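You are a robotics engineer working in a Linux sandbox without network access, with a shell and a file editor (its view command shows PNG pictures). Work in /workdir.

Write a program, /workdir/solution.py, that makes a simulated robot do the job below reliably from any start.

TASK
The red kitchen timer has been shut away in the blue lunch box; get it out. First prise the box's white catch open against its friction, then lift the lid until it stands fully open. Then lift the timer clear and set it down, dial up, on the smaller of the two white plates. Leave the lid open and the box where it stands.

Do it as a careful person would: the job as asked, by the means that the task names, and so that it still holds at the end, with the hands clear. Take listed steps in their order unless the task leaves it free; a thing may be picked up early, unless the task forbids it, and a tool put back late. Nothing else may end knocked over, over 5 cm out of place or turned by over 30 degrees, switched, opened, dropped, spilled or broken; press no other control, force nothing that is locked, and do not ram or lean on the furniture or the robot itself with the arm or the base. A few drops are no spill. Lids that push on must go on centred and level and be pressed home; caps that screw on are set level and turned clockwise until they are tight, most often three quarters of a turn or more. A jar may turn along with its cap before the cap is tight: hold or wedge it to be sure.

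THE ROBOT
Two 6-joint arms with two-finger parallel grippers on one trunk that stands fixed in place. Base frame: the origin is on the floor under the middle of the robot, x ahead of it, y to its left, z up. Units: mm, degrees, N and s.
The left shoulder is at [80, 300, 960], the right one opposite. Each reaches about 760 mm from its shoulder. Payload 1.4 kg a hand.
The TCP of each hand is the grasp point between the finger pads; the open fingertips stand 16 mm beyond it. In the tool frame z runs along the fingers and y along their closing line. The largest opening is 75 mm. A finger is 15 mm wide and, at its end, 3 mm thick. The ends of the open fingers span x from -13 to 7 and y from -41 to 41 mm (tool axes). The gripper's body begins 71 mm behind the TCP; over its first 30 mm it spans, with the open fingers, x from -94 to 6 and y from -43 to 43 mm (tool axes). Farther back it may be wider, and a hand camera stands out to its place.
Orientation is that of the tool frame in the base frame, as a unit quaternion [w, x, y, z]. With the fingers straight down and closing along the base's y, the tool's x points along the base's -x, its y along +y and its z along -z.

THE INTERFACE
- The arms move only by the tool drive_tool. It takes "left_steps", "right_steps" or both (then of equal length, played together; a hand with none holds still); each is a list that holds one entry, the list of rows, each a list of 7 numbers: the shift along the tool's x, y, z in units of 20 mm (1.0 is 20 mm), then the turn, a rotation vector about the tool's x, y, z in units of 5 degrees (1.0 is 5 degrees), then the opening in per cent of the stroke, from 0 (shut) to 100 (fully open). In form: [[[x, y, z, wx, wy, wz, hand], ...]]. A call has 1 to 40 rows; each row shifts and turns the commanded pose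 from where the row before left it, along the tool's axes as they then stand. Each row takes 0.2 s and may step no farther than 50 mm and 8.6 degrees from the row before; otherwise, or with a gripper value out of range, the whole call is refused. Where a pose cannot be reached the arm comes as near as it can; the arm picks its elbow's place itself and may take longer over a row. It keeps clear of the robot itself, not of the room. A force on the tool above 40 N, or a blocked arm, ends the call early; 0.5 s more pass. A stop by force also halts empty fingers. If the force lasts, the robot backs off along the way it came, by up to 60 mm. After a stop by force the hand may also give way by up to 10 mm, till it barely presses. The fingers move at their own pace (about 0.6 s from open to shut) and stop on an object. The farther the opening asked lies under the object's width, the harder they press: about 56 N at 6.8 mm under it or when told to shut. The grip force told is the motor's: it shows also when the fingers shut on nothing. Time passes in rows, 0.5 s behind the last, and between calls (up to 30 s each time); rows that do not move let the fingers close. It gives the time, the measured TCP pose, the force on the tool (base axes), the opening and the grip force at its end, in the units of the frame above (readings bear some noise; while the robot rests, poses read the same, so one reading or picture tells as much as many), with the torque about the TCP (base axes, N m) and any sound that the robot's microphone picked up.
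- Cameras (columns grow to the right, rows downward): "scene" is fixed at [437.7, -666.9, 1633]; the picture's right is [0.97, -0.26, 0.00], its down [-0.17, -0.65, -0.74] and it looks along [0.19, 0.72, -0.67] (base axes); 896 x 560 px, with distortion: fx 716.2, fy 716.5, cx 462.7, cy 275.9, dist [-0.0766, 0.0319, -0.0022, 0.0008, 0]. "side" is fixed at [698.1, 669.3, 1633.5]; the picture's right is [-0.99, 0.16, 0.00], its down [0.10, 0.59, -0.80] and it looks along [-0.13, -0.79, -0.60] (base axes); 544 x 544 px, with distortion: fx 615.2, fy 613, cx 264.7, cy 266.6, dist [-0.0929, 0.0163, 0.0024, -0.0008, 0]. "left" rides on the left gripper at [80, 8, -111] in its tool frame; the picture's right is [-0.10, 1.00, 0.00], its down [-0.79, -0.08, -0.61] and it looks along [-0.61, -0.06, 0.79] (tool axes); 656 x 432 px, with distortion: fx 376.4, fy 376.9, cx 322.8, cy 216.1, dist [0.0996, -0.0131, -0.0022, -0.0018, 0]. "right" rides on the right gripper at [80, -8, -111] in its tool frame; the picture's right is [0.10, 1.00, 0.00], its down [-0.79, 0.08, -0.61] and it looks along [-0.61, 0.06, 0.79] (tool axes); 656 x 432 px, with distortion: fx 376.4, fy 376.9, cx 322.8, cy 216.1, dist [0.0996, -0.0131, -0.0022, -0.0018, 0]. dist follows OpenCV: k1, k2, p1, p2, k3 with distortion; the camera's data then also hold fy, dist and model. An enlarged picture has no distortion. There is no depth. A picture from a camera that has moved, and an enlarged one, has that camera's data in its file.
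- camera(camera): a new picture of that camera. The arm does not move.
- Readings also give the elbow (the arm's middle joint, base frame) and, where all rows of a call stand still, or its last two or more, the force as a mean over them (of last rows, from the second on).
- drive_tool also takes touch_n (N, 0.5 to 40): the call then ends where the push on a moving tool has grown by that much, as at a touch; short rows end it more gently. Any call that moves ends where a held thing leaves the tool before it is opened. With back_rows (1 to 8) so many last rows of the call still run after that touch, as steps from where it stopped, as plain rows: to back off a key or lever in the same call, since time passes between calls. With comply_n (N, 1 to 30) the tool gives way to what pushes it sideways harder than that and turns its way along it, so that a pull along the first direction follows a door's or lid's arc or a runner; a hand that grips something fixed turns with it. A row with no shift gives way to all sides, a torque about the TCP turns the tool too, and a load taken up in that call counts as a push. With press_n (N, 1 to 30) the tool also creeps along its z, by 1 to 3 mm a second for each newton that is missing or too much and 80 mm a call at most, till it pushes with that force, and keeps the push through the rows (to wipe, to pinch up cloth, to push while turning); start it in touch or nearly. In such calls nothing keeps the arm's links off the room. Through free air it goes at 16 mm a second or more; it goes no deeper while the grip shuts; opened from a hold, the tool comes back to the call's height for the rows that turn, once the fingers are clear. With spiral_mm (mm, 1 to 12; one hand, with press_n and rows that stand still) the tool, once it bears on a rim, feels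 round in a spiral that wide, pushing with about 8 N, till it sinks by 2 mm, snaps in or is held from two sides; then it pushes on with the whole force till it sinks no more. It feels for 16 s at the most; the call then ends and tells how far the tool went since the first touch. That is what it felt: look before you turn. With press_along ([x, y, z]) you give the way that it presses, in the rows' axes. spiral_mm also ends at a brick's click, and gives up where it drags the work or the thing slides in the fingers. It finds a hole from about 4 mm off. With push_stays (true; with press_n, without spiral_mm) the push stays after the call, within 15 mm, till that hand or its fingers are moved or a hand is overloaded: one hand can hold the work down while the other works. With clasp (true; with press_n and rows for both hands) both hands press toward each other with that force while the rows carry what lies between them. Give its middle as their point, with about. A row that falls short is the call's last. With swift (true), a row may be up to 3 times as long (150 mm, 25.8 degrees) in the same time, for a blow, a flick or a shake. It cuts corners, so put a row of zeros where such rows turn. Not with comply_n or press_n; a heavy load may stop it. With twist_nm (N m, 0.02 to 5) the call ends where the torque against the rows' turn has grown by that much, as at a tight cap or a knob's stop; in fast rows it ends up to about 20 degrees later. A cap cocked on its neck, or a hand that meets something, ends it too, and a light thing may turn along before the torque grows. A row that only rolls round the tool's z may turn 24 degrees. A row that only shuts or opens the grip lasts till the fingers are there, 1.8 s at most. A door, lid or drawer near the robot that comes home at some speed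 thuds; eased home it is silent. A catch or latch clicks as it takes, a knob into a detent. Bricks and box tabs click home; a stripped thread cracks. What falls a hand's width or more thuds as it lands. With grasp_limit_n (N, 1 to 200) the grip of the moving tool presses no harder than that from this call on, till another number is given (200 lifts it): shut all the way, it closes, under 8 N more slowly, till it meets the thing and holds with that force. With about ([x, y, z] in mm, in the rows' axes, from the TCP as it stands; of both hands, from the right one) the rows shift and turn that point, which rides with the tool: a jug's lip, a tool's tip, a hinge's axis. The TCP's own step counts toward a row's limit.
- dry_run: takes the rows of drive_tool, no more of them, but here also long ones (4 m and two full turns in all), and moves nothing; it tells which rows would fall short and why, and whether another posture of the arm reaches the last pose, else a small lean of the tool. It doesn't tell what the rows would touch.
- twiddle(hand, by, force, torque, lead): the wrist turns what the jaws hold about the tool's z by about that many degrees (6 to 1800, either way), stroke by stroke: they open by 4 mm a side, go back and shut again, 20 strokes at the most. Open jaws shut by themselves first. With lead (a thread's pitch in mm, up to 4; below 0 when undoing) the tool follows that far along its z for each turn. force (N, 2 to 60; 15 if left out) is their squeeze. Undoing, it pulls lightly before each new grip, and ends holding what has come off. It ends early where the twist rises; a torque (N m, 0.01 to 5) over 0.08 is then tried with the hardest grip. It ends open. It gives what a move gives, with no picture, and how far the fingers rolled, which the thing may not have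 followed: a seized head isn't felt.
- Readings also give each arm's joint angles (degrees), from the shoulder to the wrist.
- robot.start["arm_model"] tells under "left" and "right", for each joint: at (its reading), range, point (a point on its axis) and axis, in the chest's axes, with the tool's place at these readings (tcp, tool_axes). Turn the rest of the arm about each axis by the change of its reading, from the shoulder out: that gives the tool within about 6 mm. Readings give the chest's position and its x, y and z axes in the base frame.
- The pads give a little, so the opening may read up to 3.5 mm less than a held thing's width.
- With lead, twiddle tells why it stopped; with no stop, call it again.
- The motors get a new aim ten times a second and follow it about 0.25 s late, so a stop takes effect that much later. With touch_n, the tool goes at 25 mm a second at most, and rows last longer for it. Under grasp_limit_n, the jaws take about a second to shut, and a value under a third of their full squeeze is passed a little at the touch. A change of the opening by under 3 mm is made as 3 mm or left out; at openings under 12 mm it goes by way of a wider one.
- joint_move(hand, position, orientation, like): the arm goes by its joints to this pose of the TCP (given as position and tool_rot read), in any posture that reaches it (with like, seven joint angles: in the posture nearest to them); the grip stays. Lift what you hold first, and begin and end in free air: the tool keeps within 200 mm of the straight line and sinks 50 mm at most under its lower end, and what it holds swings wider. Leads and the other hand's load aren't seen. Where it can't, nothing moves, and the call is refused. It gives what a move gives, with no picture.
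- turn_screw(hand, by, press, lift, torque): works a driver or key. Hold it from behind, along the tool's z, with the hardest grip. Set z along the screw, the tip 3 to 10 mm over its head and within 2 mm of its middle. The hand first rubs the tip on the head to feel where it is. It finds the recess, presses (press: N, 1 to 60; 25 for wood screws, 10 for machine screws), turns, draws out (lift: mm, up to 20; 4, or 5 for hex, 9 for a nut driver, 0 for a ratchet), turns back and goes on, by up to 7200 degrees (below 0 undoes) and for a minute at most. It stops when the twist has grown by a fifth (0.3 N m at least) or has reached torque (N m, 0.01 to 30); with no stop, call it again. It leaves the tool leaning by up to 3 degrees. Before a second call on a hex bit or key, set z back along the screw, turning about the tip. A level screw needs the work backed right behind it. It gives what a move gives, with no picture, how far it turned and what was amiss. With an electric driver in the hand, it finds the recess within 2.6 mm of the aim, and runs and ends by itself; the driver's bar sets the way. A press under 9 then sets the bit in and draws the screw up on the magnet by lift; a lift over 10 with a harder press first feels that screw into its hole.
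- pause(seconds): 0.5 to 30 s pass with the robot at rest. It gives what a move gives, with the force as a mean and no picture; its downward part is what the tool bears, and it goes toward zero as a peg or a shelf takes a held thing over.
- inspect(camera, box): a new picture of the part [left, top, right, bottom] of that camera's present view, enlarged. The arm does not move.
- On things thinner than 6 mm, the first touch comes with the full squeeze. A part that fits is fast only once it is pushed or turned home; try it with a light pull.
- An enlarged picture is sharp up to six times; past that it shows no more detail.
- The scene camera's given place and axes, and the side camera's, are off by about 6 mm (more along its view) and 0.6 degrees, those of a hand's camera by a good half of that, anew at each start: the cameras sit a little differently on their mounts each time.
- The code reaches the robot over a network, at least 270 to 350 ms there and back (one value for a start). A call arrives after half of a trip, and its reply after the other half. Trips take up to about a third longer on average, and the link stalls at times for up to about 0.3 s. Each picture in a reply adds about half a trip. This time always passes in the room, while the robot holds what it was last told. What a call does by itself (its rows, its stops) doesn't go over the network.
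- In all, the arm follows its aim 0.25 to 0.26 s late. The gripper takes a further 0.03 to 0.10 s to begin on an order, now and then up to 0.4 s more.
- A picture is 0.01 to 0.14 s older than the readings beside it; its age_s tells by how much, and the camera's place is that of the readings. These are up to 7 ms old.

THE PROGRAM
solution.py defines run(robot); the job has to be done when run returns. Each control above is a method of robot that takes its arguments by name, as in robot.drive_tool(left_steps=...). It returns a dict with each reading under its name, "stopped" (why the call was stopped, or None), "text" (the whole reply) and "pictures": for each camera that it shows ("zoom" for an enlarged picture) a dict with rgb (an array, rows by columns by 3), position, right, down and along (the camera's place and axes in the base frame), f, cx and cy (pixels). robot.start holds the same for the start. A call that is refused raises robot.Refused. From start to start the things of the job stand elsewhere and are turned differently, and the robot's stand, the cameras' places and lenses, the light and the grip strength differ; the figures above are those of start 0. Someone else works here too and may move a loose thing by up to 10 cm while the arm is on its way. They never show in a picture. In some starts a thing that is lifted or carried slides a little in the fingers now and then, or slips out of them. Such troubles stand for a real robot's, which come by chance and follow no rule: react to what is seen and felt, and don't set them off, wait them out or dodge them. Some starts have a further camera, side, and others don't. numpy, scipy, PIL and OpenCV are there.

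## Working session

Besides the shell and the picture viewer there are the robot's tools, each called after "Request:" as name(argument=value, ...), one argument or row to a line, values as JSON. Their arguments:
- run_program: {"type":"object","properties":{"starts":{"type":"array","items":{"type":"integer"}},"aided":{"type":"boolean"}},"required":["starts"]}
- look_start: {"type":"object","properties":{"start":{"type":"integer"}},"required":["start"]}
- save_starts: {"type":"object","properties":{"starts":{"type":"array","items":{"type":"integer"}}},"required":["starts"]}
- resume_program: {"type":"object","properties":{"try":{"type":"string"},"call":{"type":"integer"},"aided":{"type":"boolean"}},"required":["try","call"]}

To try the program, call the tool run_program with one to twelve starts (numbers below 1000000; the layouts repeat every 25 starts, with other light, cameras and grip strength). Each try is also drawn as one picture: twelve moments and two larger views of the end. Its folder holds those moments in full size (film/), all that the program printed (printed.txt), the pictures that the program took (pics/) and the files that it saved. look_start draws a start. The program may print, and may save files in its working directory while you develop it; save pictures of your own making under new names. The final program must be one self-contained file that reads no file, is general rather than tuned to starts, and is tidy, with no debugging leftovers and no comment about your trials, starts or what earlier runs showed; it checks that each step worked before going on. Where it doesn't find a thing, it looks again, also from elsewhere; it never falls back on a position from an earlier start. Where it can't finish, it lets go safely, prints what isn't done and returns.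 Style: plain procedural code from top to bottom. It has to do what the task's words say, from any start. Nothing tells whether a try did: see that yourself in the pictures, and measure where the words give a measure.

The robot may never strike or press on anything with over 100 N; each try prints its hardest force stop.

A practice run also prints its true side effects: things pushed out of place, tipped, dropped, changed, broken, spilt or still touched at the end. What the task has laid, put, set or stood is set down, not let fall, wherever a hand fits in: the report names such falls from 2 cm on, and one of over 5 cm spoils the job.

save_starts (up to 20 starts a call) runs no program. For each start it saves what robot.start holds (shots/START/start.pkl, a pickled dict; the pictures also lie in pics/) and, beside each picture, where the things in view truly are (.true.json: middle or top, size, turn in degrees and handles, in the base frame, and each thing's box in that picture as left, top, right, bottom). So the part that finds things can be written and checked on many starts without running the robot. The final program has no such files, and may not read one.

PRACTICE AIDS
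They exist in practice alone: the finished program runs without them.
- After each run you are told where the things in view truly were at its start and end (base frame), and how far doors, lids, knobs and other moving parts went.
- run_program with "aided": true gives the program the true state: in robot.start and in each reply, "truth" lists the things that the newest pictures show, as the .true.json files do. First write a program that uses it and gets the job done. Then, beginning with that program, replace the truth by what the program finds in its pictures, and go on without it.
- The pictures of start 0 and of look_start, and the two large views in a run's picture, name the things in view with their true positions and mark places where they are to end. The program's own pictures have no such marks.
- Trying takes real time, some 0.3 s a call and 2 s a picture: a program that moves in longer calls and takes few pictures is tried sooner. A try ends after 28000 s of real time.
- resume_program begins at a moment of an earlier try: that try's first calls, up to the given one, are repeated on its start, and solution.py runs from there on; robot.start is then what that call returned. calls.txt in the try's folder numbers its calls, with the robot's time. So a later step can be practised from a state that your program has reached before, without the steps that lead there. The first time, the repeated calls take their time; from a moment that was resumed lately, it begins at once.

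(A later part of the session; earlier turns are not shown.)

Request:
run_program(
  starts=[10022,11021,12000,13002,14003,15005,16006,17008,18009,19011,20013,21014],
)

```text
start 10022: the program ran to its end; ended at 201 s after 116 calls; force stops 0; side effects: none; picture: runs/028_start10022/film.png
truly, at the start (base frame, mm): lunch box catch middle [594.0, -220.0, 944.0], turned to 0.0 degrees (shut 0.0, open 70.0); lunch box lid middle [667.0, -220.0, 967.0], turned to -0.0 degrees (shut 0.0, open 105.0); crumby side plate middle [744.0, 72.0, 910.0], turned 168.0 degrees; lunch box middle [670.0, -220.0, 921.0], turned -90.0 degrees; cutlery unit drawer middle [798.0, -180.0, 777.0], slid to 0.0 (shut 0.0, open 565.0)
truly, at the end (base frame, mm): lunch box catch middle [593.0, -219.0, 931.0], turned to 69.2 degrees (shut 0.0, open 70.0); lunch box lid middle [790.0, -220.0, 1010.0], turned to 105.0 degrees (shut 0.0, open 105.0); kitchen timer middle [717.0, 80.0, 923.0], turned -60.0 degrees; crumby side plate middle [744.0, 72.0, 910.0], turned 168.0 degrees; lunch box middle [678.0, -220.0, 921.0], turned -90.0 degrees; dial middle [717.0, 80.0, 954.0], turned to 0.2 degrees (shut 0.0, open 355.0)
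truly, parts that move: lunch box catch turns from 0 (shut) to 70 (open) degrees: 0 at the start, 0 to 69.2 on the way, 69.2 at the end; lunch box lid turns from 0 (shut) to 105 (open) degrees: -0 at the start, -0 to 105 on the way, 105 at the end; cutlery unit drawer slides from 0 (shut) to 565 (open) mm: 0 at the start, 0 to 0 on the way, 0 at the end; dial turns from 0 (shut) to 355 (open) degrees: 0 at the start, 0 to 0.3 on the way, 0.2 at the end; clip jaw turns from -20 (shut) to 24 (open) degrees: -0 at the start, -0 to -0 on the way, -0 at the end
Done: the lunch box stands open and the timer is on the small plate.

start 11021: the program ran to its end; ended at 133 s after 68 calls; force stops 0; side effects: none; picture: runs/028_start11021/film.png
truly, at the start (base frame, mm): lunch box catch middle [544.0, -220.0, 944.0], turned to 0.0 degrees (shut 0.0, open 70.0); lunch box lid middle [617.0, -220.0, 967.0], turned to -0.0 degrees (shut 0.0, open 105.0); crumby side plate middle [654.0, 66.0, 910.0], turned -2.0 degrees; lunch box middle [620.0, -220.0, 921.0], turned -90.0 degrees; cutlery unit drawer middle [748.0, -180.0, 777.0], slid to 0.0 (shut 0.0, open 565.0); used mug middle [785.0, -475.0, 947.0], turned 110.0 degrees
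truly, at the end (base frame, mm): lunch box catch middle [539.0, -223.0, 931.0], turned to 68.2 degrees (shut 0.0, open 70.0); lunch box lid middle [736.0, -220.0, 1010.0], turned to 105.0 degrees (shut 0.0, open 105.0); kitchen timer middle [643.0, 63.0, 923.0], turned -67.0 degrees; crumby side plate middle [654.0, 66.0, 910.0], turned -2.0 degrees; lunch box middle [625.0, -222.0, 921.0], turned -89.0 degrees; dial middle [643.0, 63.0, 954.0], turned to 0.0 degrees (shut 0.0, open 355.0); cutlery unit drawer middle [748.0, -180.0, 777.0], slid to 0.0 (shut 0.0, open 565.0); used mug middle [785.0, -475.0, 947.0], turned 110.0 degrees
truly, parts that move: lunch box catch turns from 0 (shut) to 70 (open) degrees: 0 at the start, 0 to 68.2 on the way, 68.2 at the end; lunch box lid turns from 0 (shut) to 105 (open) degrees: -0 at the start, -0 to 105 on the way, 105 at the end; cutlery unit drawer slides from 0 (shut) to 565 (open) mm: 0 at the start, 0 to 0 on the way, 0 at the end; dial turns from 0 (shut) to 355 (open) degrees: 0 at the start, 0 to 0 on the way, 0 at the end
Done: the lunch box stands open and the timer is on the small plate.

start 12000: the program ran to its end; ended at 215 s after 115 calls; force stops 0; side effects: none; picture: runs/028_start12000/film.png
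truly, at the start (base frame, mm): lunch box catch middle [594.0, -220.0, 944.0], turned to 0.0 degrees (shut 0.0, open 70.0); lunch box lid middle [667.0, -220.0, 967.0], turned to -0.0 degrees (shut 0.0, open 105.0); crumby side plate middle [671.0, 63.0, 910.0], turned 171.0 degrees; lunch box middle [670.0, -220.0, 921.0], turned -90.0 degrees; cutlery unit drawer middle [798.0, -180.0, 777.0], slid to 0.0 (shut 0.0, open 565.0)
truly, at the end (base frame, mm): lunch box catch middle [591.0, -224.0, 931.0], turned to 70.0 degrees (shut 0.0, open 70.0); lunch box lid middle [788.0, -218.0, 1010.0], turned to 105.0 degrees (shut 0.0, open 105.0); kitchen timer middle [657.0, 55.0, 923.0], turned -61.0 degrees; crumby side plate middle [671.0, 63.0, 910.0], turned 171.0 degrees; lunch box middle [677.0, -221.0, 921.0], turned -88.0 degrees; dial middle [657.0, 55.0, 954.0], turned to 1.0 degrees (shut 0.0, open 355.0)
truly, parts that move: lunch box catch turns from 0 (shut) to 70 (open) degrees: 0 at the start, 0 to 70 on the way, 70 at the end; lunch box lid turns from 0 (shut) to 105 (open) degrees: -0 at the start, -0 to 105 on the way, 105 at the end; cutlery unit drawer slides from 0 (shut) to 565 (open) mm: 0 at the start, 0 to 0 on the way, 0 at the end; dial turns from 0 (shut) to 355 (open) degrees: 0 at the start, 0 to 1.8 on the way, 1 at the end
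Done: the lunch box stands open and the timer is on the small plate.

start 13002: the program ran to its end; ended at 134 s after 73 calls; force stops 0; side effects: none; picture: runs/028_start13002/film.png
truly, at the start (base frame, mm): lunch box catch middle [594.0, -220.0, 944.0], turned to 0.0 degrees (shut 0.0, open 70.0); lunch box lid middle [667.0, -220.0, 967.0], turned to -0.0 degrees (shut 0.0, open 105.0); crumby side plate middle [639.0, 60.0, 910.0], turned -150.0 degrees; lunch box middle [670.0, -220.0, 921.0], turned -90.0 degrees; cutlery unit drawer middle [798.0, -180.0, 777.0], slid to 0.0 (shut 0.0, open 565.0)
truly, at the end (base frame, mm): lunch box catch middle [593.0, -222.0, 931.0], turned to 70.0 degrees (shut 0.0, open 70.0); lunch box lid middle [791.0, -220.0, 1010.0], turned to 105.0 degrees (shut 0.0, open 105.0); kitchen timer middle [647.0, 65.0, 923.0], turned -66.0 degrees; crumby side plate middle [639.0, 60.0, 910.0], turned -150.0 degrees; lunch box middle [679.0, -221.0, 921.0], turned -89.0 degrees; dial middle [647.0, 65.0, 954.0], turned to 0.0 degrees (shut 0.0, open 355.0)
truly, parts that move: lunch box catch turns from 0 (shut) to 70 (open) degrees: 0 at the start, 0 to 70 on the way, 70 at the end; lunch box lid turns from 0 (shut) to 105 (open) degrees: -0 at the start, -0 to 105 on the way, 105 at the end; cutlery unit drawer slides from 0 (shut) to 565 (open) mm: 0 at the start, 0 to 0 on the way, 0 at the end; dial turns from 0 (shut) to 355 (open) degrees: 0 at the start, 0 to 0 on the way, 0 at the end
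Done: the lunch box stands open and the timer is on the small plate.

start 14003: the program ran to its end; ended at 141 s after 76 calls; force stops 0; side effects: none; picture: runs/028_start14003/film.png
truly, at the start (base frame, mm): lunch box catch middle [594.0, -170.0, 944.0], turned to 0.0 degrees (shut 0.0, open 70.0); lunch box lid middle [667.0, -170.0, 967.0], turned to -0.0 degrees (shut 0.0, open 105.0); crumby side plate middle [665.0, 80.0, 910.0], turned -90.0 degrees; lunch box middle [670.0, -170.0, 921.0], turned -90.0 degrees; cutlery unit drawer middle [798.0, -130.0, 777.0], slid to 0.0 (shut 0.0, open 565.0)
truly, at the end (base frame, mm): lunch box catch middle [594.0, -171.0, 931.0], turned to 69.2 degrees (shut 0.0, open 70.0); lunch box lid middle [792.0, -168.0, 1010.0], turned to 105.0 degrees (shut 0.0, open 105.0); kitchen timer middle [655.0, 71.0, 923.0], turned -68.0 degrees; crumby side plate middle [665.0, 80.0, 910.0], turned -90.0 degrees; lunch box middle [680.0, -169.0, 921.0], turned -89.0 degrees; dial middle [655.0, 71.0, 954.0], turned to 0.1 degrees (shut 0.0, open 355.0)
truly, parts that move: lunch box catch turns from 0 (shut) to 70 (open) degrees: 0 at the start, 0 to 69.2 on the way, 69.2 at the end; lunch box lid turns from 0 (shut) to 105 (open) degrees: -0 at the start, -0 to 105 on the way, 105 at the end; cutlery unit drawer slides from 0 (shut) to 565 (open) mm: 0 at the start, 0 to 0 on the way, 0 at the end; dial turns from 0 (shut) to 355 (open) degrees: 0 at the start, 0 to 0.1 on the way, 0.1 at the end
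Done: the lunch box stands open and the timer is on the small plate.

start 15005: the program ran to its end; ended at 144 s after 75 calls; force stops 0; side effects: none; picture: runs/028_start15005/film.png
truly, at the start (base frame, mm): lunch box catch middle [594.0, -120.0, 944.0], turned to 0.0 degrees (shut 0.0, open 70.0); lunch box lid middle [667.0, -120.0, 967.0], turned to -0.0 degrees (shut 0.0, open 105.0); crumby side plate middle [616.0, 143.0, 910.0], turned -109.0 degrees; lunch box middle [670.0, -120.0, 921.0], turned -90.0 degrees
truly, at the end (base frame, mm): lunch box catch middle [590.0, -121.0, 931.0], turned to 70.0 degrees (shut 0.0, open 70.0); lunch box lid middle [787.0, -118.0, 1010.0], turned to 105.0 degrees (shut 0.0, open 105.0); kitchen timer middle [601.0, 136.0, 923.0], turned -67.0 degrees; crumby side plate middle [616.0, 143.0, 910.0], turned -109.0 degrees; dial middle [601.0, 136.0, 954.0], turned to 0.0 degrees (shut 0.0, open 355.0); lunch box middle [676.0, -120.0, 921.0], turned -89.0 degrees
truly, parts that move: lunch box catch turns from 0 (shut) to 70 (open) degrees: 0 at the start, 0 to 70 on the way, 70 at the end; lunch box lid turns from 0 (shut) to 105 (open) degrees: -0 at the start, -0 to 105 on the way, 105 at the end; cutlery unit drawer slides from 0 (shut) to 565 (open) mm: 0 at the start, 0 to 0 on the way, 0 at the end; dial turns from 0 (shut) to 355 (open) degrees: 0 at the start, 0 to 0 on the way, 0 at the end
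Done: the lunch box stands open and the timer is on the small plate.

start 16006: the program ran to its end; ended at 135 s after 74 calls; force stops 0; side effects: none; picture: runs/028_start16006/film.png
truly, at the start (base frame, mm): lunch box catch middle [594.0, -170.0, 944.0], turned to 0.0 degrees (shut 0.0, open 70.0); lunch box lid middle [667.0, -170.0, 967.0], turned to -0.0 degrees (shut 0.0, open 105.0); crumby side plate middle [608.0, 83.0, 910.0], turned 7.0 degrees; lunch box middle [670.0, -170.0, 921.0], turned -90.0 degrees; cutlery unit drawer middle [798.0, -130.0, 777.0], slid to 0.0 (shut 0.0, open 565.0)
truly, at the end (base frame, mm): lunch box catch middle [593.0, -172.0, 931.0], turned to 70.0 degrees (shut 0.0, open 70.0); lunch box lid middle [791.0, -169.0, 1010.0], turned to 105.0 degrees (shut 0.0, open 105.0); kitchen timer middle [612.0, 85.0, 923.0], turned -66.0 degrees; crumby side plate middle [608.0, 83.0, 910.0], turned 7.0 degrees; dial middle [612.0, 85.0, 954.0], turned to 0.0 degrees (shut 0.0, open 355.0); lunch box middle [679.0, -171.0, 921.0], turned -89.0 degrees
truly, parts that move: lunch box catch turns from 0 (shut) to 70 (open) degrees: 0 at the start, 0 to 70 on the way, 70 at the end; lunch box lid turns from 0 (shut) to 105 (open) degrees: -0 at the start, -0 to 105 on the way, 105 at the end; cutlery unit drawer slides from 0 (shut) to 565 (open) mm: 0 at the start, 0 to 0 on the way, 0 at the end; dial turns from 0 (shut) to 355 (open) degrees: 0 at the start, 0 to 0 on the way, 0 at the end
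Done: the lunch box stands open and the timer is on the small plate.

start 17008: the program ran to its end; ended at 168 s after 94 calls; force stops 0; side effects: none; picture: runs/028_start17008/film.png
truly, at the start (base frame, mm): lunch box catch middle [594.0, -170.0, 944.0], turned to 0.0 degrees (shut 0.0, open 70.0); lunch box lid middle [667.0, -170.0, 967.0], turned to -0.0 degrees (shut 0.0, open 105.0); crumby side plate middle [601.0, 127.0, 910.0], turned 91.0 degrees; lunch box middle [670.0, -170.0, 921.0], turned -90.0 degrees; cutlery unit drawer middle [798.0, -130.0, 777.0], slid to 0.0 (shut 0.0, open 565.0)
truly, at the end (base frame, mm): lunch box catch middle [590.0, -172.0, 931.0], turned to 69.4 degrees (shut 0.0, open 70.0); lunch box lid middle [787.0, -169.0, 1010.0], turned to 105.0 degrees (shut 0.0, open 105.0); kitchen timer middle [607.0, 132.0, 923.0], turned -61.0 degrees; crumby side plate middle [601.0, 127.0, 910.0], turned 91.0 degrees; dial middle [607.0, 132.0, 954.0], turned to 0.1 degrees (shut 0.0, open 355.0); lunch box middle [675.0, -171.0, 921.0], turned -89.0 degrees
truly, parts that move: lunch box catch turns from 0 (shut) to 70 (open) degrees: 0 at the start, 0 to 69.4 on the way, 69.4 at the end; lunch box lid turns from 0 (shut) to 105 (open) degrees: -0 at the start, -0 to 105 on the way, 105 at the end; cutlery unit drawer slides from 0 (shut) to 565 (open) mm: 0 at the start, 0 to 0 on the way, 0 at the end; dial turns from 0 (shut) to 355 (open) degrees: 0 at the start, 0 to 0.1 on the way, 0.1 at the end
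Done: the lunch box stands open and the timer is on the small plate.

start 18009: the program ran to its end; ended at 136 s after 73 calls; force stops 0; side effects: none; picture: runs/028_start18009/film.png
truly, at the start (base frame, mm): lunch box catch middle [594.0, -170.0, 944.0], turned to 0.0 degrees (shut 0.0, open 70.0); lunch box lid middle [667.0, -170.0, 967.0], turned to -0.0 degrees (shut 0.0, open 105.0); crumby side plate middle [632.0, 80.0, 910.0], turned -94.0 degrees; lunch box middle [670.0, -170.0, 921.0], turned -90.0 degrees; cutlery unit drawer middle [798.0, -130.0, 777.0], slid to 0.0 (shut 0.0, open 565.0)
truly, at the end (base frame, mm): lunch box lid middle [788.0, -167.0, 1010.0], turned to 105.0 degrees (shut 0.0, open 105.0); kitchen timer middle [634.0, 82.0, 923.0], turned -68.0 degrees; crumby side plate middle [632.0, 80.0, 910.0], turned -94.0 degrees; dial middle [634.0, 82.0, 954.0], turned to 0.0 degrees (shut 0.0, open 355.0); lunch box middle [676.0, -170.0, 921.0], turned -89.0 degrees
truly, parts that move: lunch box catch turns from 0 (shut) to 70 (open) degrees: 0 at the start, 0 to 70 on the way, 70 at the end; lunch box lid turns from 0 (shut) to 105 (open) degrees: -0 at the start, -0 to 105 on the way, 105 at the end; cutlery unit drawer slides from 0 (shut) to 565 (open) mm: 0 at the start, 0 to 0 on the way, 0 at the end; dial turns from 0 (shut) to 355 (open) degrees: 0 at the start, 0 to 0 on the way, 0 at the end
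Done: the lunch box stands open and the timer is on the small plate.

start 19011: the program ran to its end; ended at 144 s after 80 calls; force stops 0; side effects: none; picture: runs/028_start19011/film.png
truly, at the start (base frame, mm): lunch box catch middle [594.0, -120.0, 944.0], turned to 0.0 degrees (shut 0.0, open 70.0); lunch box lid middle [667.0, -120.0, 967.0], turned to -0.0 degrees (shut 0.0, open 105.0); crumby side plate middle [636.0, 140.0, 910.0], turned 48.0 degrees; lunch box middle [670.0, -120.0, 921.0], turned -90.0 degrees
truly, at the end (base frame, mm): lunch box catch middle [589.0, -123.0, 931.0], turned to 69.8 degrees (shut 0.0, open 70.0); lunch box lid middle [787.0, -119.0, 1010.0], turned to 105.0 degrees (shut 0.0, open 105.0); kitchen timer middle [618.0, 127.0, 923.0], turned -68.0 degrees; crumby side plate middle [636.0, 140.0, 910.0], turned 48.0 degrees; dial middle [618.0, 127.0, 954.0], turned to 0.0 degrees (shut 0.0, open 355.0); lunch box middle [675.0, -121.0, 921.0], turned -89.0 degrees; used mug middle [835.0, -375.0, 947.0], turned 110.0 degrees
truly, parts that move: lunch box catch turns from 0 (shut) to 70 (open) degrees: 0 at the start, 0 to 69.8 on the way, 69.8 at the end; lunch box lid turns from 0 (shut) to 105 (open) degrees: -0 at the start, -0 to 105 on the way, 105 at the end; cutlery unit drawer slides from 0 (shut) to 565 (open) mm: 0 at the start, 0 to 0 on the way, 0 at the end; dial turns from 0 (shut) to 355 (open) degrees: 0 at the start, 0 to 0 on the way, 0 at the end
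Done: the lunch box stands open and the timer is on the small plate.

start 20013: the program ran to its end; ended at 130 s after 72 calls; force stops 0; side effects: none; picture: runs/028_start20013/film.png
truly, at the start (base frame, mm): lunch box catch middle [544.0, -220.0, 944.0], turned to 0.0 degrees (shut 0.0, open 70.0); lunch box lid middle [617.0, -220.0, 967.0], turned to -0.0 degrees (shut 0.0, open 105.0); crumby side plate middle [579.0, 21.0, 910.0], turned 170.0 degrees; lunch box middle [620.0, -220.0, 921.0], turned -90.0 degrees; cutlery unit drawer middle [748.0, -180.0, 777.0], slid to 0.0 (shut 0.0, open 565.0); used mug middle [785.0, -475.0, 947.0], turned 110.0 degrees
truly, at the end (base frame, mm): lunch box catch middle [546.0, -221.0, 931.0], turned to 69.8 degrees (shut 0.0, open 70.0); lunch box lid middle [743.0, -219.0, 1010.0], turned to 105.0 degrees (shut 0.0, open 105.0); kitchen timer middle [567.0, 23.0, 923.0], turned -65.0 degrees; crumby side plate middle [579.0, 21.0, 910.0], turned 170.0 degrees; lunch box middle [631.0, -220.0, 921.0], turned -90.0 degrees; dial middle [567.0, 23.0, 954.0], turned to 0.2 degrees (shut 0.0, open 355.0); cutlery unit drawer middle [748.0, -180.0, 777.0], slid to 0.0 (shut 0.0, open 565.0); used mug middle [785.0, -475.0, 947.0], turned 110.0 degrees
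truly, parts that move: lunch box catch turns from 0 (shut) to 70 (open) degrees: 0 at the start, 0 to 69.8 on the way, 69.8 at the end; lunch box lid turns from 0 (shut) to 105 (open) degrees: -0 at the start, -0 to 105 on the way, 105 at the end; cutlery unit drawer slides from 0 (shut) to 565 (open) mm: 0 at the start, 0 to 0 on the way, 0 at the end; dial turns from 0 (shut) to 355 (open) degrees: 0 at the start, 0 to 0.2 on the way, 0.2 at the end
Done: the lunch box stands open and the timer is on the small plate.

start 21014: the program ran to its end; ended at 143 s after 77 calls; force stops 0; side effects: none; picture: runs/028_start21014/film.png
truly, at the start (base frame, mm): lunch box catch middle [594.0, -120.0, 944.0], turned to 0.0 degrees (shut 0.0, open 70.0); lunch box lid middle [667.0, -120.0, 967.0], turned to -0.0 degrees (shut 0.0, open 105.0); crumby side plate middle [616.0, 150.0, 910.0], turned 168.0 degrees; lunch box middle [670.0, -120.0, 921.0], turned -90.0 degrees
truly, at the end (base frame, mm): lunch box catch middle [592.0, -121.0, 931.0], turned to 70.0 degrees (shut 0.0, open 70.0); lunch box lid middle [789.0, -118.0, 1010.0], turned to 105.0 degrees (shut 0.0, open 105.0); kitchen timer middle [597.0, 138.0, 923.0], turned -63.0 degrees; crumby side plate middle [616.0, 150.0, 910.0], turned 167.0 degrees; dial middle [597.0, 138.0, 954.0], turned to 1.0 degrees (shut 0.0, open 355.0); lunch box middle [677.0, -120.0, 921.0], turned -89.0 degrees; used mug middle [835.0, -375.0, 947.0], turned 110.0 degrees
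truly, parts that move: lunch box catch turns from 0 (shut) to 70 (open) degrees: 0 at the start, 0 to 70 on the way, 70 at the end; lunch box lid turns from 0 (shut) to 105 (open) degrees: -0 at the start, -0 to 105 on the way, 105 at the end; cutlery unit drawer slides from 0 (shut) to 565 (open) mm: 0 at the start, 0 to 0 on the way, 0 at the end; dial turns from 0 (shut) to 355 (open) degrees: 0 at the start, 0 to 3.5 on the way, 1 at the end
Done: the lunch box stands open and the timer is on the small plate.
```

View /workdir/runs/028_start12000/film.png

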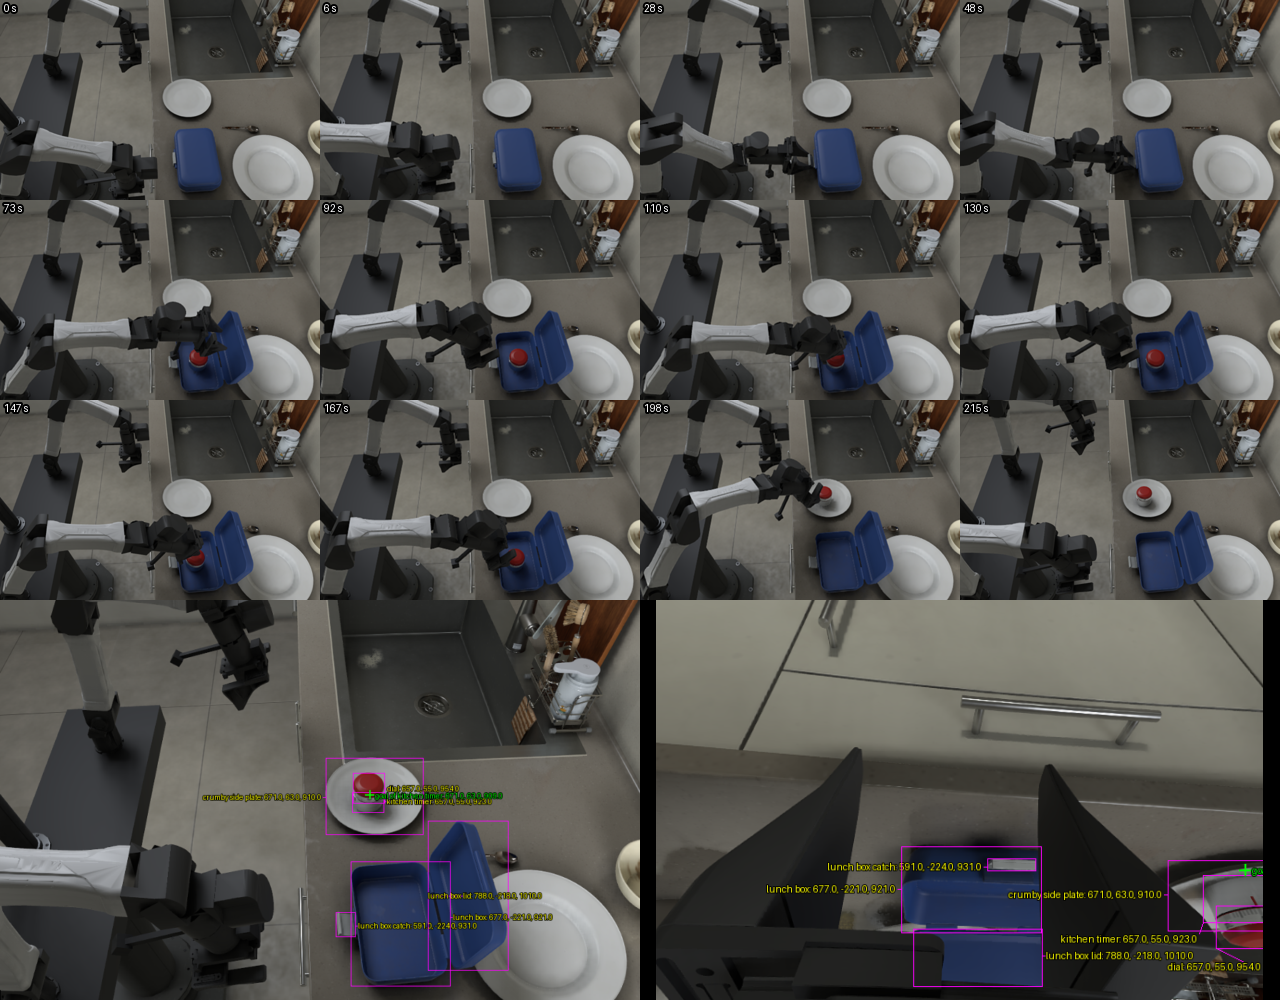

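```bash
cd /workdir/runs; for s in 12000 17008 21014 19011; do echo $s; awk 'NR>=36{printf "%s:%.1f:%s ", $1,$2-p,substr($4,1,3)} {p=$2}' 028_start$s/calls.txt; echo; ls 028_start$s/pics | grep png | tr '\n' ' '; echo; done
```

```text
12000
36:1.9:dri 37:8.6:dri 38:2.2:dri 39:2.9:dri 40:1.5:pau 41:0.5:cam 42:3.7:dri 43:1.6:pau 44:0.4:cam 45:0.6:cam 46:4.5:dri 47:1.0:dri 48:1.6:pau 49:0.4:cam 50:2.7:dri 51:1.1:dri 52:1.5:pau 53:0.4:cam 54:3.8:dri 55:1.0:dri 56:1.1:dri 57:1.1:dri 58:1.7:dri 59:2.4:dri 60:0.4:cam 61:2.3:dri 62:2.7:dri 63:3.4:dri 64:1.3:dri 65:1.5:pau 66:0.4:cam 67:0.5:cam 68:4.4:dri 69:1.1:dri 70:1.6:pau 71:0.3:cam 72:2.6:dri 73:1.1:dri 74:1.6:pau 75:0.4:cam 76:3.8:dri 77:1.1:dri 78:1.2:dri 79:1.6:dri 80:3.5:dri 81:0.4:cam 82:2.3:dri 83:2.7:dri 84:3.4:dri 85:1.4:pau 86:0.4:cam 87:0.6:cam 88:4.3:dri 89:1.4:pau 90:0.4:cam 91:2.7:dri 92:1.4:pau 93:0.5:cam 94:3.7:dri 95:1.1:dri 96:1.8:dri 97:2.8:dri 98:1.4:dri 99:0.4:cam 100:5.2:dri 101:0.4:cam 102:4.6:dri 103:2.1:dri 104:1.2:dri 105:1.7:dri 106:2.7:dri 107:2.8:dri 108:1.5:pau 109:0.4:cam 110:0.6:cam 111:2.4:dri 112:1.4:pau 113:0.5:cam 114:5.1:dri 115:2.3:dri 
000_left.png 000_right.png 000_scene.png 000_side.png 001_scene.png 002_scene.png 004_right.png 008_scene.png 010_right.png 014_right.png 028_right.png 042_right.png 052_right.png 056_right.png 057_scene.png 062_right.png 067_right.png 076_scene.png 083_right.png 084_scene.png 089_right.png 093_right.png 101_scene.png 107_right.png 108_scene.png 111_right.png 115_right.png 122_scene.png 124_scene.png 133_right.png 134_scene.png 137_right.png 
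17008
36:1.0:dri 37:1.0:dri 38:1.8:dri 39:8.5:dri 40:2.0:dri 41:2.8:dri 42:1.4:pau 43:0.3:cam 44:3.5:dri 45:1.4:pau 46:0.3:cam 47:0.4:cam 48:4.4:dri 49:1.3:pau 50:0.3:cam 51:2.4:dri 52:1.4:pau 53:0.3:cam 54:3.6:dri 55:1.6:dri 56:2.4:dri 57:1.9:dri 58:0.3:cam 59:2.1:dri 60:2.6:dri 61:3.4:dri 62:1.4:pau 63:0.3:cam 64:0.5:cam 65:4.1:dri 66:1.4:pau 67:0.3:cam 68:2.5:dri 69:1.4:pau 70:0.3:cam 71:3.6:dri 72:1.6:dri 73:2.4:dri 74:1.2:dri 75:0.3:cam 76:5.5:dri 77:0.3:cam 78:4.7:dri 79:2.2:dri 80:1.1:dri 81:1.6:dri 82:2.6:dri 83:3.0:dri 84:1.1:dri 85:1.0:dri 86:1.1:dri 87:1.4:pau 88:0.2:cam 89:0.5:cam 90:2.1:dri 91:1.4:pau 92:0.3:cam 93:5.0:dri 94:2.2:dri 
000_left.png 000_right.png 000_scene.png 000_side.png 001_scene.png 002_scene.png 004_right.png 008_scene.png 010_right.png 014_right.png 028_right.png 042_right.png 054_right.png 058_right.png 059_scene.png 063_right.png 066_right.png 073_scene.png 079_right.png 080_scene.png 083_right.png 087_right.png 093_scene.png 095_scene.png 108_right.png 109_scene.png 112_right.png 
21014
36:0.4:cam 37:2.8:dri 38:1.9:dri 39:8.5:dri 40:2.1:dri 41:2.7:dri 42:1.1:dri 43:1.4:pau 44:0.4:cam 45:3.2:dri 46:1.5:pau 47:0.4:cam 48:0.5:cam 49:4.3:dri 50:1.5:pau 51:0.4:cam 52:2.6:dri 53:1.4:pau 54:0.4:cam 55:3.7:dri 56:1.7:dri 57:2.5:dri 58:1.4:dri 59:0.4:cam 60:5.5:dri 61:0.4:cam 62:4.4:dri 63:2.3:dri 64:1.0:dri 65:1.7:dri 66:2.8:dri 67:2.7:dri 68:1.5:pau 69:0.3:cam 70:0.6:cam 71:2.1:dri 72:1.2:dri 73:1.1:dri 74:1.5:pau 75:0.4:cam 76:5.1:dri 77:2.3:dri 
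000_left.png 000_right.png 000_scene.png 000_side.png 001_scene.png 002_scene.png 004_right.png 008_scene.png 010_right.png 015_right.png 032_right.png 045_right.png 056_right.png 060_right.png 061_scene.png 065_right.png 068_right.png 075_scene.png 077_scene.png 087_right.png 088_scene.png 093_right.png 
19011
36:1.1:dri 37:1.9:dri 38:8.5:dri 39:2.1:dri 40:2.9:dri 41:1.4:pau 42:0.4:cam 43:3.4:dri 44:1.4:pau 45:0.4:cam 46:0.5:cam 47:4.2:dri 48:1.4:pau 49:0.4:cam 50:2.6:dri 51:1.4:pau 52:0.4:cam 53:3.7:dri 54:1.6:dri 55:2.5:dri 56:1.1:dri 57:0.3:cam 58:0.7:cam 59:5.0:dri 60:0.4:cam 61:4.3:dri 62:2.3:dri 63:1.0:dri 64:1.7:dri 65:2.7:dri 66:2.7:dri 67:1.1:dri 68:1.5:pau 69:0.3:cam 70:0.6:cam 71:2.2:dri 72:1.0:dri 73:1.1:dri 74:1.1:dri 75:1.1:dri 76:1.0:dri 77:1.5:pau 78:0.3:cam 79:5.1:dri 80:2.3:dri 
000_left.png 000_right.png 000_scene.png 000_side.png 001_scene.png 002_scene.png 004_right.png 008_scene.png 010_right.png 014_right.png 028_right.png 041_right.png 053_right.png 057_right.png 058_scene.png 062_right.png 065_right.png 072_scene.png 073_side.png 076_scene.png 087_right.png 088_scene.png 097_right.png 
```

Request:
run_program(
  starts=[30001,31004,32007,33010,34012,35015,36016,37017,38019,39020,40023,41024],
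)

```text
start 30001: the program ran to its end; ended at 221 s after 123 calls; force stops 0; side effects: none; picture: runs/029_start30001/film.png
truly, at the start (base frame, mm): lunch box catch middle [544.0, -170.0, 944.0], turned to 0.0 degrees (shut 0.0, open 70.0); lunch box lid middle [617.0, -170.0, 967.0], turned to -0.0 degrees (shut 0.0, open 105.0); crumby side plate middle [680.0, 106.0, 910.0], turned 90.0 degrees; lunch box middle [620.0, -170.0, 921.0], turned -90.0 degrees; cutlery unit drawer middle [748.0, -130.0, 777.0], slid to 0.0 (shut 0.0, open 565.0); used mug middle [785.0, -425.0, 947.0], turned 110.0 degrees
truly, at the end (base frame, mm): lunch box catch middle [542.0, -171.0, 931.0], turned to 69.6 degrees (shut 0.0, open 70.0); lunch box lid middle [739.0, -169.0, 1010.0], turned to 105.0 degrees (shut 0.0, open 105.0); kitchen timer middle [689.0, 110.0, 923.0], turned -60.0 degrees; crumby side plate middle [680.0, 106.0, 910.0], turned 90.0 degrees; lunch box middle [627.0, -170.0, 921.0], turned -90.0 degrees; dial middle [689.0, 110.0, 954.0], turned to -0.0 degrees (shut 0.0, open 355.0); used mug middle [785.0, -425.0, 947.0], turned 110.0 degrees; cutlery unit drawer middle [748.0, -130.0, 777.0], slid to 0.0 (shut 0.0, open 565.0)
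truly, parts that move: lunch box catch turns from 0 (shut) to 70 (open) degrees: 0 at the start, 0 to 69.6 on the way, 69.6 at the end; lunch box lid turns from 0 (shut) to 105 (open) degrees: -0 at the start, -0 to 105 on the way, 105 at the end; cutlery unit drawer slides from 0 (shut) to 565 (open) mm: 0 at the start, 0 to 0 on the way, 0 at the end; dial turns from 0 (shut) to 355 (open) degrees: 0 at the start, 0 to 0 on the way, -0 at the end; clip jaw turns from -20 (shut) to 24 (open) degrees: -0 at the start, -0 to -0 on the way, -0 at the end
Done: the lunch box stands open and the timer is on the small plate.

start 31004: the program ran to its end; ended at 137 s after 73 calls; force stops 0; side effects: none; picture: runs/029_start31004/film.png
truly, at the start (base frame, mm): lunch box catch middle [544.0, -170.0, 944.0], turned to 0.0 degrees (shut 0.0, open 70.0); lunch box lid middle [617.0, -170.0, 967.0], turned to -0.0 degrees (shut 0.0, open 105.0); crumby side plate middle [593.0, 115.0, 910.0], turned -102.0 degrees; lunch box middle [620.0, -170.0, 921.0], turned -90.0 degrees; cutlery unit drawer middle [748.0, -130.0, 777.0], slid to 0.0 (shut 0.0, open 565.0); used mug middle [785.0, -425.0, 947.0], turned 110.0 degrees
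truly, at the end (base frame, mm): lunch box catch middle [543.0, -174.0, 931.0], turned to 69.8 degrees (shut 0.0, open 70.0); lunch box lid middle [741.0, -168.0, 1010.0], turned to 105.0 degrees (shut 0.0, open 105.0); kitchen timer middle [594.0, 121.0, 923.0], turned -64.0 degrees; crumby side plate middle [593.0, 115.0, 910.0], turned -102.0 degrees; dial middle [594.0, 121.0, 954.0], turned to 0.0 degrees (shut 0.0, open 355.0); lunch box middle [629.0, -171.0, 921.0], turned -89.0 degrees; used mug middle [785.0, -425.0, 947.0], turned 110.0 degrees; cutlery unit drawer middle [748.0, -130.0, 777.0], slid to 0.0 (shut 0.0, open 565.0)
truly, parts that move: lunch box catch turns from 0 (shut) to 70 (open) degrees: 0 at the start, 0 to 69.8 on the way, 69.8 at the end; lunch box lid turns from 0 (shut) to 105 (open) degrees: -0 at the start, -0 to 105 on the way, 105 at the end; cutlery unit drawer slides from 0 (shut) to 565 (open) mm: 0 at the start, 0 to 0 on the way, 0 at the end; dial turns from 0 (shut) to 355 (open) degrees: 0 at the start, 0 to 0 on the way, 0 at the end
Done: the lunch box stands open and the timer is on the small plate.

start 32007: the program ran to its end; ended at 195 s after 111 calls; force stops 0; side effects: none; picture: runs/029_start32007/film.png
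truly, at the start (base frame, mm): lunch box catch middle [594.0, -120.0, 944.0], turned to 0.0 degrees (shut 0.0, open 70.0); lunch box lid middle [667.0, -120.0, 967.0], turned to -0.0 degrees (shut 0.0, open 105.0); crumby side plate middle [701.0, 172.0, 910.0], turned 88.0 degrees; lunch box middle [670.0, -120.0, 921.0], turned -90.0 degrees
truly, at the end (base frame, mm): lunch box lid middle [794.0, -116.0, 1010.0], turned to 105.0 degrees (shut 0.0, open 105.0); kitchen timer middle [706.0, 165.0, 923.0], turned -59.0 degrees; crumby side plate middle [701.0, 172.0, 910.0], turned 88.0 degrees; dial middle [706.0, 165.0, 954.0], turned to 0.6 degrees (shut 0.0, open 355.0); lunch box middle [682.0, -118.0, 921.0], turned -89.0 degrees
truly, parts that move: lunch box catch turns from 0 (shut) to 70 (open) degrees: 0 at the start, 0 to 68.9 on the way, 68.9 at the end; lunch box lid turns from 0 (shut) to 105 (open) degrees: -0 at the start, -0 to 105 on the way, 105 at the end; cutlery unit drawer slides from 0 (shut) to 565 (open) mm: 0 at the start, 0 to 0 on the way, 0 at the end; dial turns from 0 (shut) to 355 (open) degrees: 0 at the start, 0 to 0.6 on the way, 0.6 at the end; clip jaw turns from -20 (shut) to 24 (open) degrees: -0 at the start, -0 to -0 on the way, -0 at the end
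Done: the lunch box stands open and the timer is on the small plate.

start 33010: the program ran to its end; ended at 138 s after 76 calls; force stops 0; side effects: none; picture: runs/029_start33010/film.png
truly, at the start (base frame, mm): lunch box catch middle [594.0, -120.0, 944.0], turned to 0.0 degrees (shut 0.0, open 70.0); lunch box lid middle [667.0, -120.0, 967.0], turned to -0.0 degrees (shut 0.0, open 105.0); crumby side plate middle [606.0, 124.0, 910.0], turned 174.0 degrees; lunch box middle [670.0, -120.0, 921.0], turned -90.0 degrees
truly, at the end (base frame, mm): lunch box catch middle [588.0, -126.0, 931.0], turned to 70.0 degrees (shut 0.0, open 70.0); lunch box lid middle [786.0, -121.0, 1010.0], turned to 105.0 degrees (shut 0.0, open 105.0); kitchen timer middle [610.0, 124.0, 923.0], turned -67.0 degrees; crumby side plate middle [606.0, 124.0, 910.0], turned 174.0 degrees; dial middle [610.0, 124.0, 954.0], turned to 0.0 degrees (shut 0.0, open 355.0); lunch box middle [674.0, -124.0, 921.0], turned -88.0 degrees; used mug middle [835.0, -375.0, 947.0], turned 110.0 degrees
truly, parts that move: lunch box catch turns from 0 (shut) to 70 (open) degrees: 0 at the start, 0 to 70 on the way, 70 at the end; lunch box lid turns from 0 (shut) to 105 (open) degrees: -0 at the start, -0 to 105 on the way, 105 at the end; cutlery unit drawer slides from 0 (shut) to 565 (open) mm: 0 at the start, 0 to 0 on the way, 0 at the end; dial turns from 0 (shut) to 355 (open) degrees: 0 at the start, 0 to 0 on the way, 0 at the end
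Done: the lunch box stands open and the timer is on the small plate.

start 34012: the program ran to its end; ended at 131 s after 70 calls; force stops 0; side effects: none; picture: runs/029_start34012/film.png
truly, at the start (base frame, mm): lunch box catch middle [544.0, -170.0, 944.0], turned to 0.0 degrees (shut 0.0, open 70.0); lunch box lid middle [617.0, -170.0, 967.0], turned to -0.0 degrees (shut 0.0, open 105.0); crumby side plate middle [566.0, 95.0, 910.0], turned 175.0 degrees; lunch box middle [620.0, -170.0, 921.0], turned -90.0 degrees; cutlery unit drawer middle [748.0, -130.0, 777.0], slid to 0.0 (shut 0.0, open 565.0); used mug middle [785.0, -425.0, 947.0], turned 110.0 degrees
truly, at the end (base frame, mm): lunch box catch middle [543.0, -171.0, 931.0], turned to 70.0 degrees (shut 0.0, open 70.0); lunch box lid middle [740.0, -169.0, 1010.0], turned to 105.0 degrees (shut 0.0, open 105.0); kitchen timer middle [565.0, 92.0, 923.0], turned -64.0 degrees; crumby side plate middle [566.0, 95.0, 910.0], turned 174.0 degrees; dial middle [565.0, 92.0, 954.0], turned to 0.1 degrees (shut 0.0, open 355.0); lunch box middle [628.0, -170.0, 921.0], turned -89.0 degrees; used mug middle [785.0, -425.0, 947.0], turned 110.0 degrees; cutlery unit drawer middle [748.0, -130.0, 777.0], slid to 0.0 (shut 0.0, open 565.0)
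truly, parts that move: lunch box catch turns from 0 (shut) to 70 (open) degrees: 0 at the start, 0 to 70 on the way, 70 at the end; lunch box lid turns from 0 (shut) to 105 (open) degrees: -0 at the start, -0 to 105 on the way, 105 at the end; cutlery unit drawer slides from 0 (shut) to 565 (open) mm: 0 at the start, 0 to 0 on the way, 0 at the end; dial turns from 0 (shut) to 355 (open) degrees: 0 at the start, 0 to 0.1 on the way, 0.1 at the end
Done: the lunch box stands open and the timer is on the small plate.

start 35015: the program ran to its end; ended at 192 s after 111 calls; force stops 0; side effects: none; picture: runs/029_start35015/film.png
truly, at the start (base frame, mm): lunch box catch middle [594.0, -120.0, 944.0], turned to 0.0 degrees (shut 0.0, open 70.0); lunch box lid middle [667.0, -120.0, 967.0], turned to -0.0 degrees (shut 0.0, open 105.0); crumby side plate middle [624.0, 152.0, 910.0], turned -85.0 degrees; lunch box middle [670.0, -120.0, 921.0], turned -90.0 degrees
truly, at the end (base frame, mm): lunch box catch middle [590.0, -122.0, 931.0], turned to 68.8 degrees (shut 0.0, open 70.0); lunch box lid middle [787.0, -118.0, 1010.0], turned to 105.0 degrees (shut 0.0, open 105.0); kitchen timer middle [629.0, 155.0, 923.0], turned -63.0 degrees; crumby side plate middle [624.0, 152.0, 910.0], turned -85.0 degrees; dial middle [629.0, 155.0, 954.0], turned to 0.0 degrees (shut 0.0, open 355.0); lunch box middle [675.0, -120.0, 921.0], turned -89.0 degrees
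truly, parts that move: lunch box catch turns from 0 (shut) to 70 (open) degrees: 0 at the start, 0 to 68.8 on the way, 68.8 at the end; lunch box lid turns from 0 (shut) to 105 (open) degrees: -0 at the start, -0 to 105 on the way, 105 at the end; cutlery unit drawer slides from 0 (shut) to 565 (open) mm: 0 at the start, 0 to 0 on the way, 0 at the end; dial turns from 0 (shut) to 355 (open) degrees: 0 at the start, 0 to 0 on the way, 0 at the end
Done: the lunch box stands open and the timer is on the small plate.

start 36016: the program ran to its end; ended at 130 s after 72 calls; force stops 0; side effects: none; picture: runs/029_start36016/film.png
truly, at the start (base frame, mm): lunch box catch middle [544.0, -120.0, 944.0], turned to 0.0 degrees (shut 0.0, open 70.0); lunch box lid middle [617.0, -120.0, 967.0], turned to -0.0 degrees (shut 0.0, open 105.0); crumby side plate middle [610.0, 118.0, 910.0], turned 87.0 degrees; lunch box middle [620.0, -120.0, 921.0], turned -90.0 degrees; used mug middle [785.0, -375.0, 947.0], turned 110.0 degrees; cutlery unit drawer middle [748.0, -80.0, 777.0], slid to 0.0 (shut 0.0, open 565.0)
truly, at the end (base frame, mm): lunch box catch middle [540.0, -122.0, 931.0], turned to 69.8 degrees (shut 0.0, open 70.0); lunch box lid middle [737.0, -119.0, 1010.0], turned to 105.0 degrees (shut 0.0, open 105.0); kitchen timer middle [601.0, 114.0, 923.0], turned -70.0 degrees; crumby side plate middle [610.0, 118.0, 910.0], turned 87.0 degrees; dial middle [601.0, 114.0, 954.0], turned to 0.0 degrees (shut 0.0, open 355.0); lunch box middle [625.0, -120.0, 921.0], turned -89.0 degrees; used mug middle [785.0, -375.0, 947.0], turned 110.0 degrees
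truly, parts that move: lunch box catch turns from 0 (shut) to 70 (open) degrees: 0 at the start, 0 to 69.8 on the way, 69.8 at the end; lunch box lid turns from 0 (shut) to 105 (open) degrees: -0 at the start, -0 to 105 on the way, 105 at the end; cutlery unit drawer slides from 0 (shut) to 565 (open) mm: 0 at the start, 0 to 0 on the way, 0 at the end; dial turns from 0 (shut) to 355 (open) degrees: 0 at the start, 0 to 0 on the way, 0 at the end
Done: the lunch box stands open and the timer is on the small plate.

start 37017: the program ran to its end; ended at 136 s after 72 calls; force stops 0; side effects: none; picture: runs/029_start37017/film.png
truly, at the start (base frame, mm): lunch box catch middle [544.0, -170.0, 944.0], turned to 0.0 degrees (shut 0.0, open 70.0); lunch box lid middle [617.0, -170.0, 967.0], turned to -0.0 degrees (shut 0.0, open 105.0); crumby side plate middle [588.0, 75.0, 910.0], turned -75.0 degrees; lunch box middle [620.0, -170.0, 921.0], turned -90.0 degrees; cutlery unit drawer middle [748.0, -130.0, 777.0], slid to 0.0 (shut 0.0, open 565.0); used mug middle [785.0, -425.0, 947.0], turned 110.0 degrees
truly, at the end (base frame, mm): lunch box catch middle [538.0, -172.0, 931.0], turned to 69.6 degrees (shut 0.0, open 70.0); lunch box lid middle [735.0, -169.0, 1010.0], turned to 105.0 degrees (shut 0.0, open 105.0); kitchen timer middle [594.0, 79.0, 923.0], turned -66.0 degrees; crumby side plate middle [588.0, 75.0, 910.0], turned -75.0 degrees; lunch box middle [623.0, -171.0, 921.0], turned -89.0 degrees; dial middle [594.0, 79.0, 954.0], turned to 0.1 degrees (shut 0.0, open 355.0); used mug middle [785.0, -425.0, 947.0], turned 110.0 degrees; cutlery unit drawer middle [748.0, -130.0, 777.0], slid to 0.0 (shut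 0.0, open 565.0)
truly, parts that move: lunch box catch turns from 0 (shut) to 70 (open) degrees: 0 at the start, 0 to 69.6 on the way, 69.6 at the end; lunch box lid turns from 0 (shut) to 105 (open) degrees: -0 at the start, -0 to 105 on the way, 105 at the end; cutlery unit drawer slides from 0 (shut) to 565 (open) mm: 0 at the start, 0 to 0 on the way, 0 at the end; dial turns from 0 (shut) to 355 (open) degrees: 0 at the start, 0 to 0.1 on the way, 0.1 at the end
Done: the lunch box stands open and the timer is on the small plate.

start 38019: the program ran to its end; ended at 136 s after 73 calls; force stops 0; side effects: none; picture: runs/029_start38019/film.png
truly, at the start (base frame, mm): lunch box catch middle [544.0, -120.0, 944.0], turned to 0.0 degrees (shut 0.0, open 70.0); lunch box lid middle [617.0, -120.0, 967.0], turned to -0.0 degrees (shut 0.0, open 105.0); crumby side plate middle [601.0, 143.0, 910.0], turned -177.0 degrees; lunch box middle [620.0, -120.0, 921.0], turned -90.0 degrees; used mug middle [785.0, -375.0, 947.0], turned 110.0 degrees; cutlery unit drawer middle [748.0, -80.0, 777.0], slid to 0.0 (shut 0.0, open 565.0)
truly, at the end (base frame, mm): lunch box catch middle [541.0, -123.0, 931.0], turned to 68.7 degrees (shut 0.0, open 70.0); lunch box lid middle [738.0, -118.0, 1010.0], turned to 105.0 degrees (shut 0.0, open 105.0); kitchen timer middle [597.0, 139.0, 923.0], turned -67.0 degrees; crumby side plate middle [601.0, 143.0, 910.0], turned -177.0 degrees; dial middle [597.0, 139.0, 954.0], turned to 1.0 degrees (shut 0.0, open 355.0); lunch box middle [626.0, -121.0, 921.0], turned -89.0 degrees; used mug middle [785.0, -375.0, 947.0], turned 110.0 degrees
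truly, parts that move: lunch box catch turns from 0 (shut) to 70 (open) degrees: 0 at the start, 0 to 68.7 on the way, 68.7 at the end; lunch box lid turns from 0 (shut) to 105 (open) degrees: -0 at the start, -0 to 105 on the way, 105 at the end; cutlery unit drawer slides from 0 (shut) to 565 (open) mm: 0 at the start, 0 to 0 on the way, 0 at the end; dial turns from 0 (shut) to 355 (open) degrees: 0 at the start, 0 to 2.4 on the way, 1 at the end
Done: the lunch box stands open and the timer is on the small plate.

start 39020: the program ran to its end; ended at 131 s after 73 calls; force stops 0; side effects: none; picture: runs/029_start39020/film.png
truly, at the start (base frame, mm): lunch box catch middle [544.0, -170.0, 944.0], turned to 0.0 degrees (shut 0.0, open 70.0); lunch box lid middle [617.0, -170.0, 967.0], turned to -0.0 degrees (shut 0.0, open 105.0); crumby side plate middle [582.0, 84.0, 910.0], turned 17.0 degrees; lunch box middle [620.0, -170.0, 921.0], turned -90.0 degrees; cutlery unit drawer middle [748.0, -130.0, 777.0], slid to 0.0 (shut 0.0, open 565.0); used mug middle [785.0, -425.0, 947.0], turned 110.0 degrees
truly, at the end (base frame, mm): lunch box catch middle [544.0, -172.0, 931.0], turned to 68.9 degrees (shut 0.0, open 70.0); lunch box lid middle [741.0, -168.0, 1010.0], turned to 105.0 degrees (shut 0.0, open 105.0); kitchen timer middle [583.0, 91.0, 923.0], turned -63.0 degrees; crumby side plate middle [582.0, 84.0, 910.0], turned 17.0 degrees; lunch box middle [629.0, -170.0, 921.0], turned -89.0 degrees; dial middle [583.0, 91.0, 954.0], turned to 0.0 degrees (shut 0.0, open 355.0); used mug middle [785.0, -425.0, 947.0], turned 110.0 degrees; cutlery unit drawer middle [748.0, -130.0, 777.0], slid to 0.0 (shut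 0.0, open 565.0)
truly, parts that move: lunch box catch turns from 0 (shut) to 70 (open) degrees: 0 at the start, 0 to 68.9 on the way, 68.9 at the end; lunch box lid turns from 0 (shut) to 105 (open) degrees: -0 at the start, -0 to 105 on the way, 105 at the end; cutlery unit drawer slides from 0 (shut) to 565 (open) mm: 0 at the start, 0 to 0 on the way, 0 at the end; dial turns from 0 (shut) to 355 (open) degrees: 0 at the start, 0 to 0 on the way, 0 at the end
Done: the lunch box stands open and the timer is on the small plate.

start 40023: the program ran to its end; ended at 162 s after 92 calls; force stops 0; side effects: none; picture: runs/029_start40023/film.png
truly, at the start (base frame, mm): lunch box catch middle [544.0, -170.0, 944.0], turned to 0.0 degrees (shut 0.0, open 70.0); lunch box lid middle [617.0, -170.0, 967.0], turned to -0.0 degrees (shut 0.0, open 105.0); crumby side plate middle [583.0, 78.0, 910.0], turned 160.0 degrees; lunch box middle [620.0, -170.0, 921.0], turned -90.0 degrees; cutlery unit drawer middle [748.0, -130.0, 777.0], slid to 0.0 (shut 0.0, open 565.0); used mug middle [785.0, -425.0, 947.0], turned 110.0 degrees
truly, at the end (base frame, mm): lunch box catch middle [540.0, -170.0, 931.0], turned to 70.0 degrees (shut 0.0, open 70.0); lunch box lid middle [738.0, -171.0, 1010.0], turned to 105.0 degrees (shut 0.0, open 105.0); kitchen timer middle [590.0, 79.0, 923.0], turned -64.0 degrees; crumby side plate middle [583.0, 78.0, 910.0], turned 160.0 degrees; lunch box middle [626.0, -170.0, 921.0], turned -90.0 degrees; dial middle [590.0, 79.0, 954.0], turned to 0.3 degrees (shut 0.0, open 355.0); used mug middle [785.0, -425.0, 947.0], turned 110.0 degrees
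truly, parts that move: lunch box catch turns from 0 (shut) to 70 (open) degrees: 0 at the start, 0 to 70 on the way, 70 at the end; lunch box lid turns from 0 (shut) to 105 (open) degrees: -0 at the start, -0 to 105 on the way, 105 at the end; cutlery unit drawer slides from 0 (shut) to 565 (open) mm: 0 at the start, 0 to 0 on the way, 0 at the end; dial turns from 0 (shut) to 355 (open) degrees: 0 at the start, 0 to 0.3 on the way, 0.3 at the end
Done: the lunch box stands open and the timer is on the small plate.

start 41024: the program ran to its end; ended at 138 s after 79 calls; force stops 0; side effects: none; picture: runs/029_start41024/film.png
truly, at the start (base frame, mm): lunch box catch middle [594.0, -120.0, 944.0], turned to 0.0 degrees (shut 0.0, open 70.0); lunch box lid middle [667.0, -120.0, 967.0], turned to -0.0 degrees (shut 0.0, open 105.0); crumby side plate middle [623.0, 114.0, 910.0], turned 177.0 degrees; lunch box middle [670.0, -120.0, 921.0], turned -90.0 degrees
truly, at the end (base frame, mm): lunch box catch middle [591.0, -125.0, 931.0], turned to 68.6 degrees (shut 0.0, open 70.0); lunch box lid middle [788.0, -118.0, 1010.0], turned to 105.0 degrees (shut 0.0, open 105.0); kitchen timer middle [624.0, 114.0, 923.0], turned -63.0 degrees; crumby side plate middle [623.0, 114.0, 910.0], turned 177.0 degrees; dial middle [624.0, 114.0, 954.0], turned to 0.7 degrees (shut 0.0, open 355.0); lunch box middle [676.0, -122.0, 921.0], turned -88.0 degrees; used mug middle [835.0, -375.0, 947.0], turned 110.0 degrees
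truly, parts that move: lunch box catch turns from 0 (shut) to 70 (open) degrees: 0 at the start, 0 to 68.6 on the way, 68.6 at the end; lunch box lid turns from 0 (shut) to 105 (open) degrees: -0 at the start, -0 to 105 on the way, 105 at the end; cutlery unit drawer slides from 0 (shut) to 565 (open) mm: 0 at the start, 0 to 0 on the way, 0 at the end; dial turns from 0 (shut) to 355 (open) degrees: 0 at the start, 0 to 0.7 on the way, 0.7 at the end
Done: the lunch box stands open and the timer is on the small plate.
```

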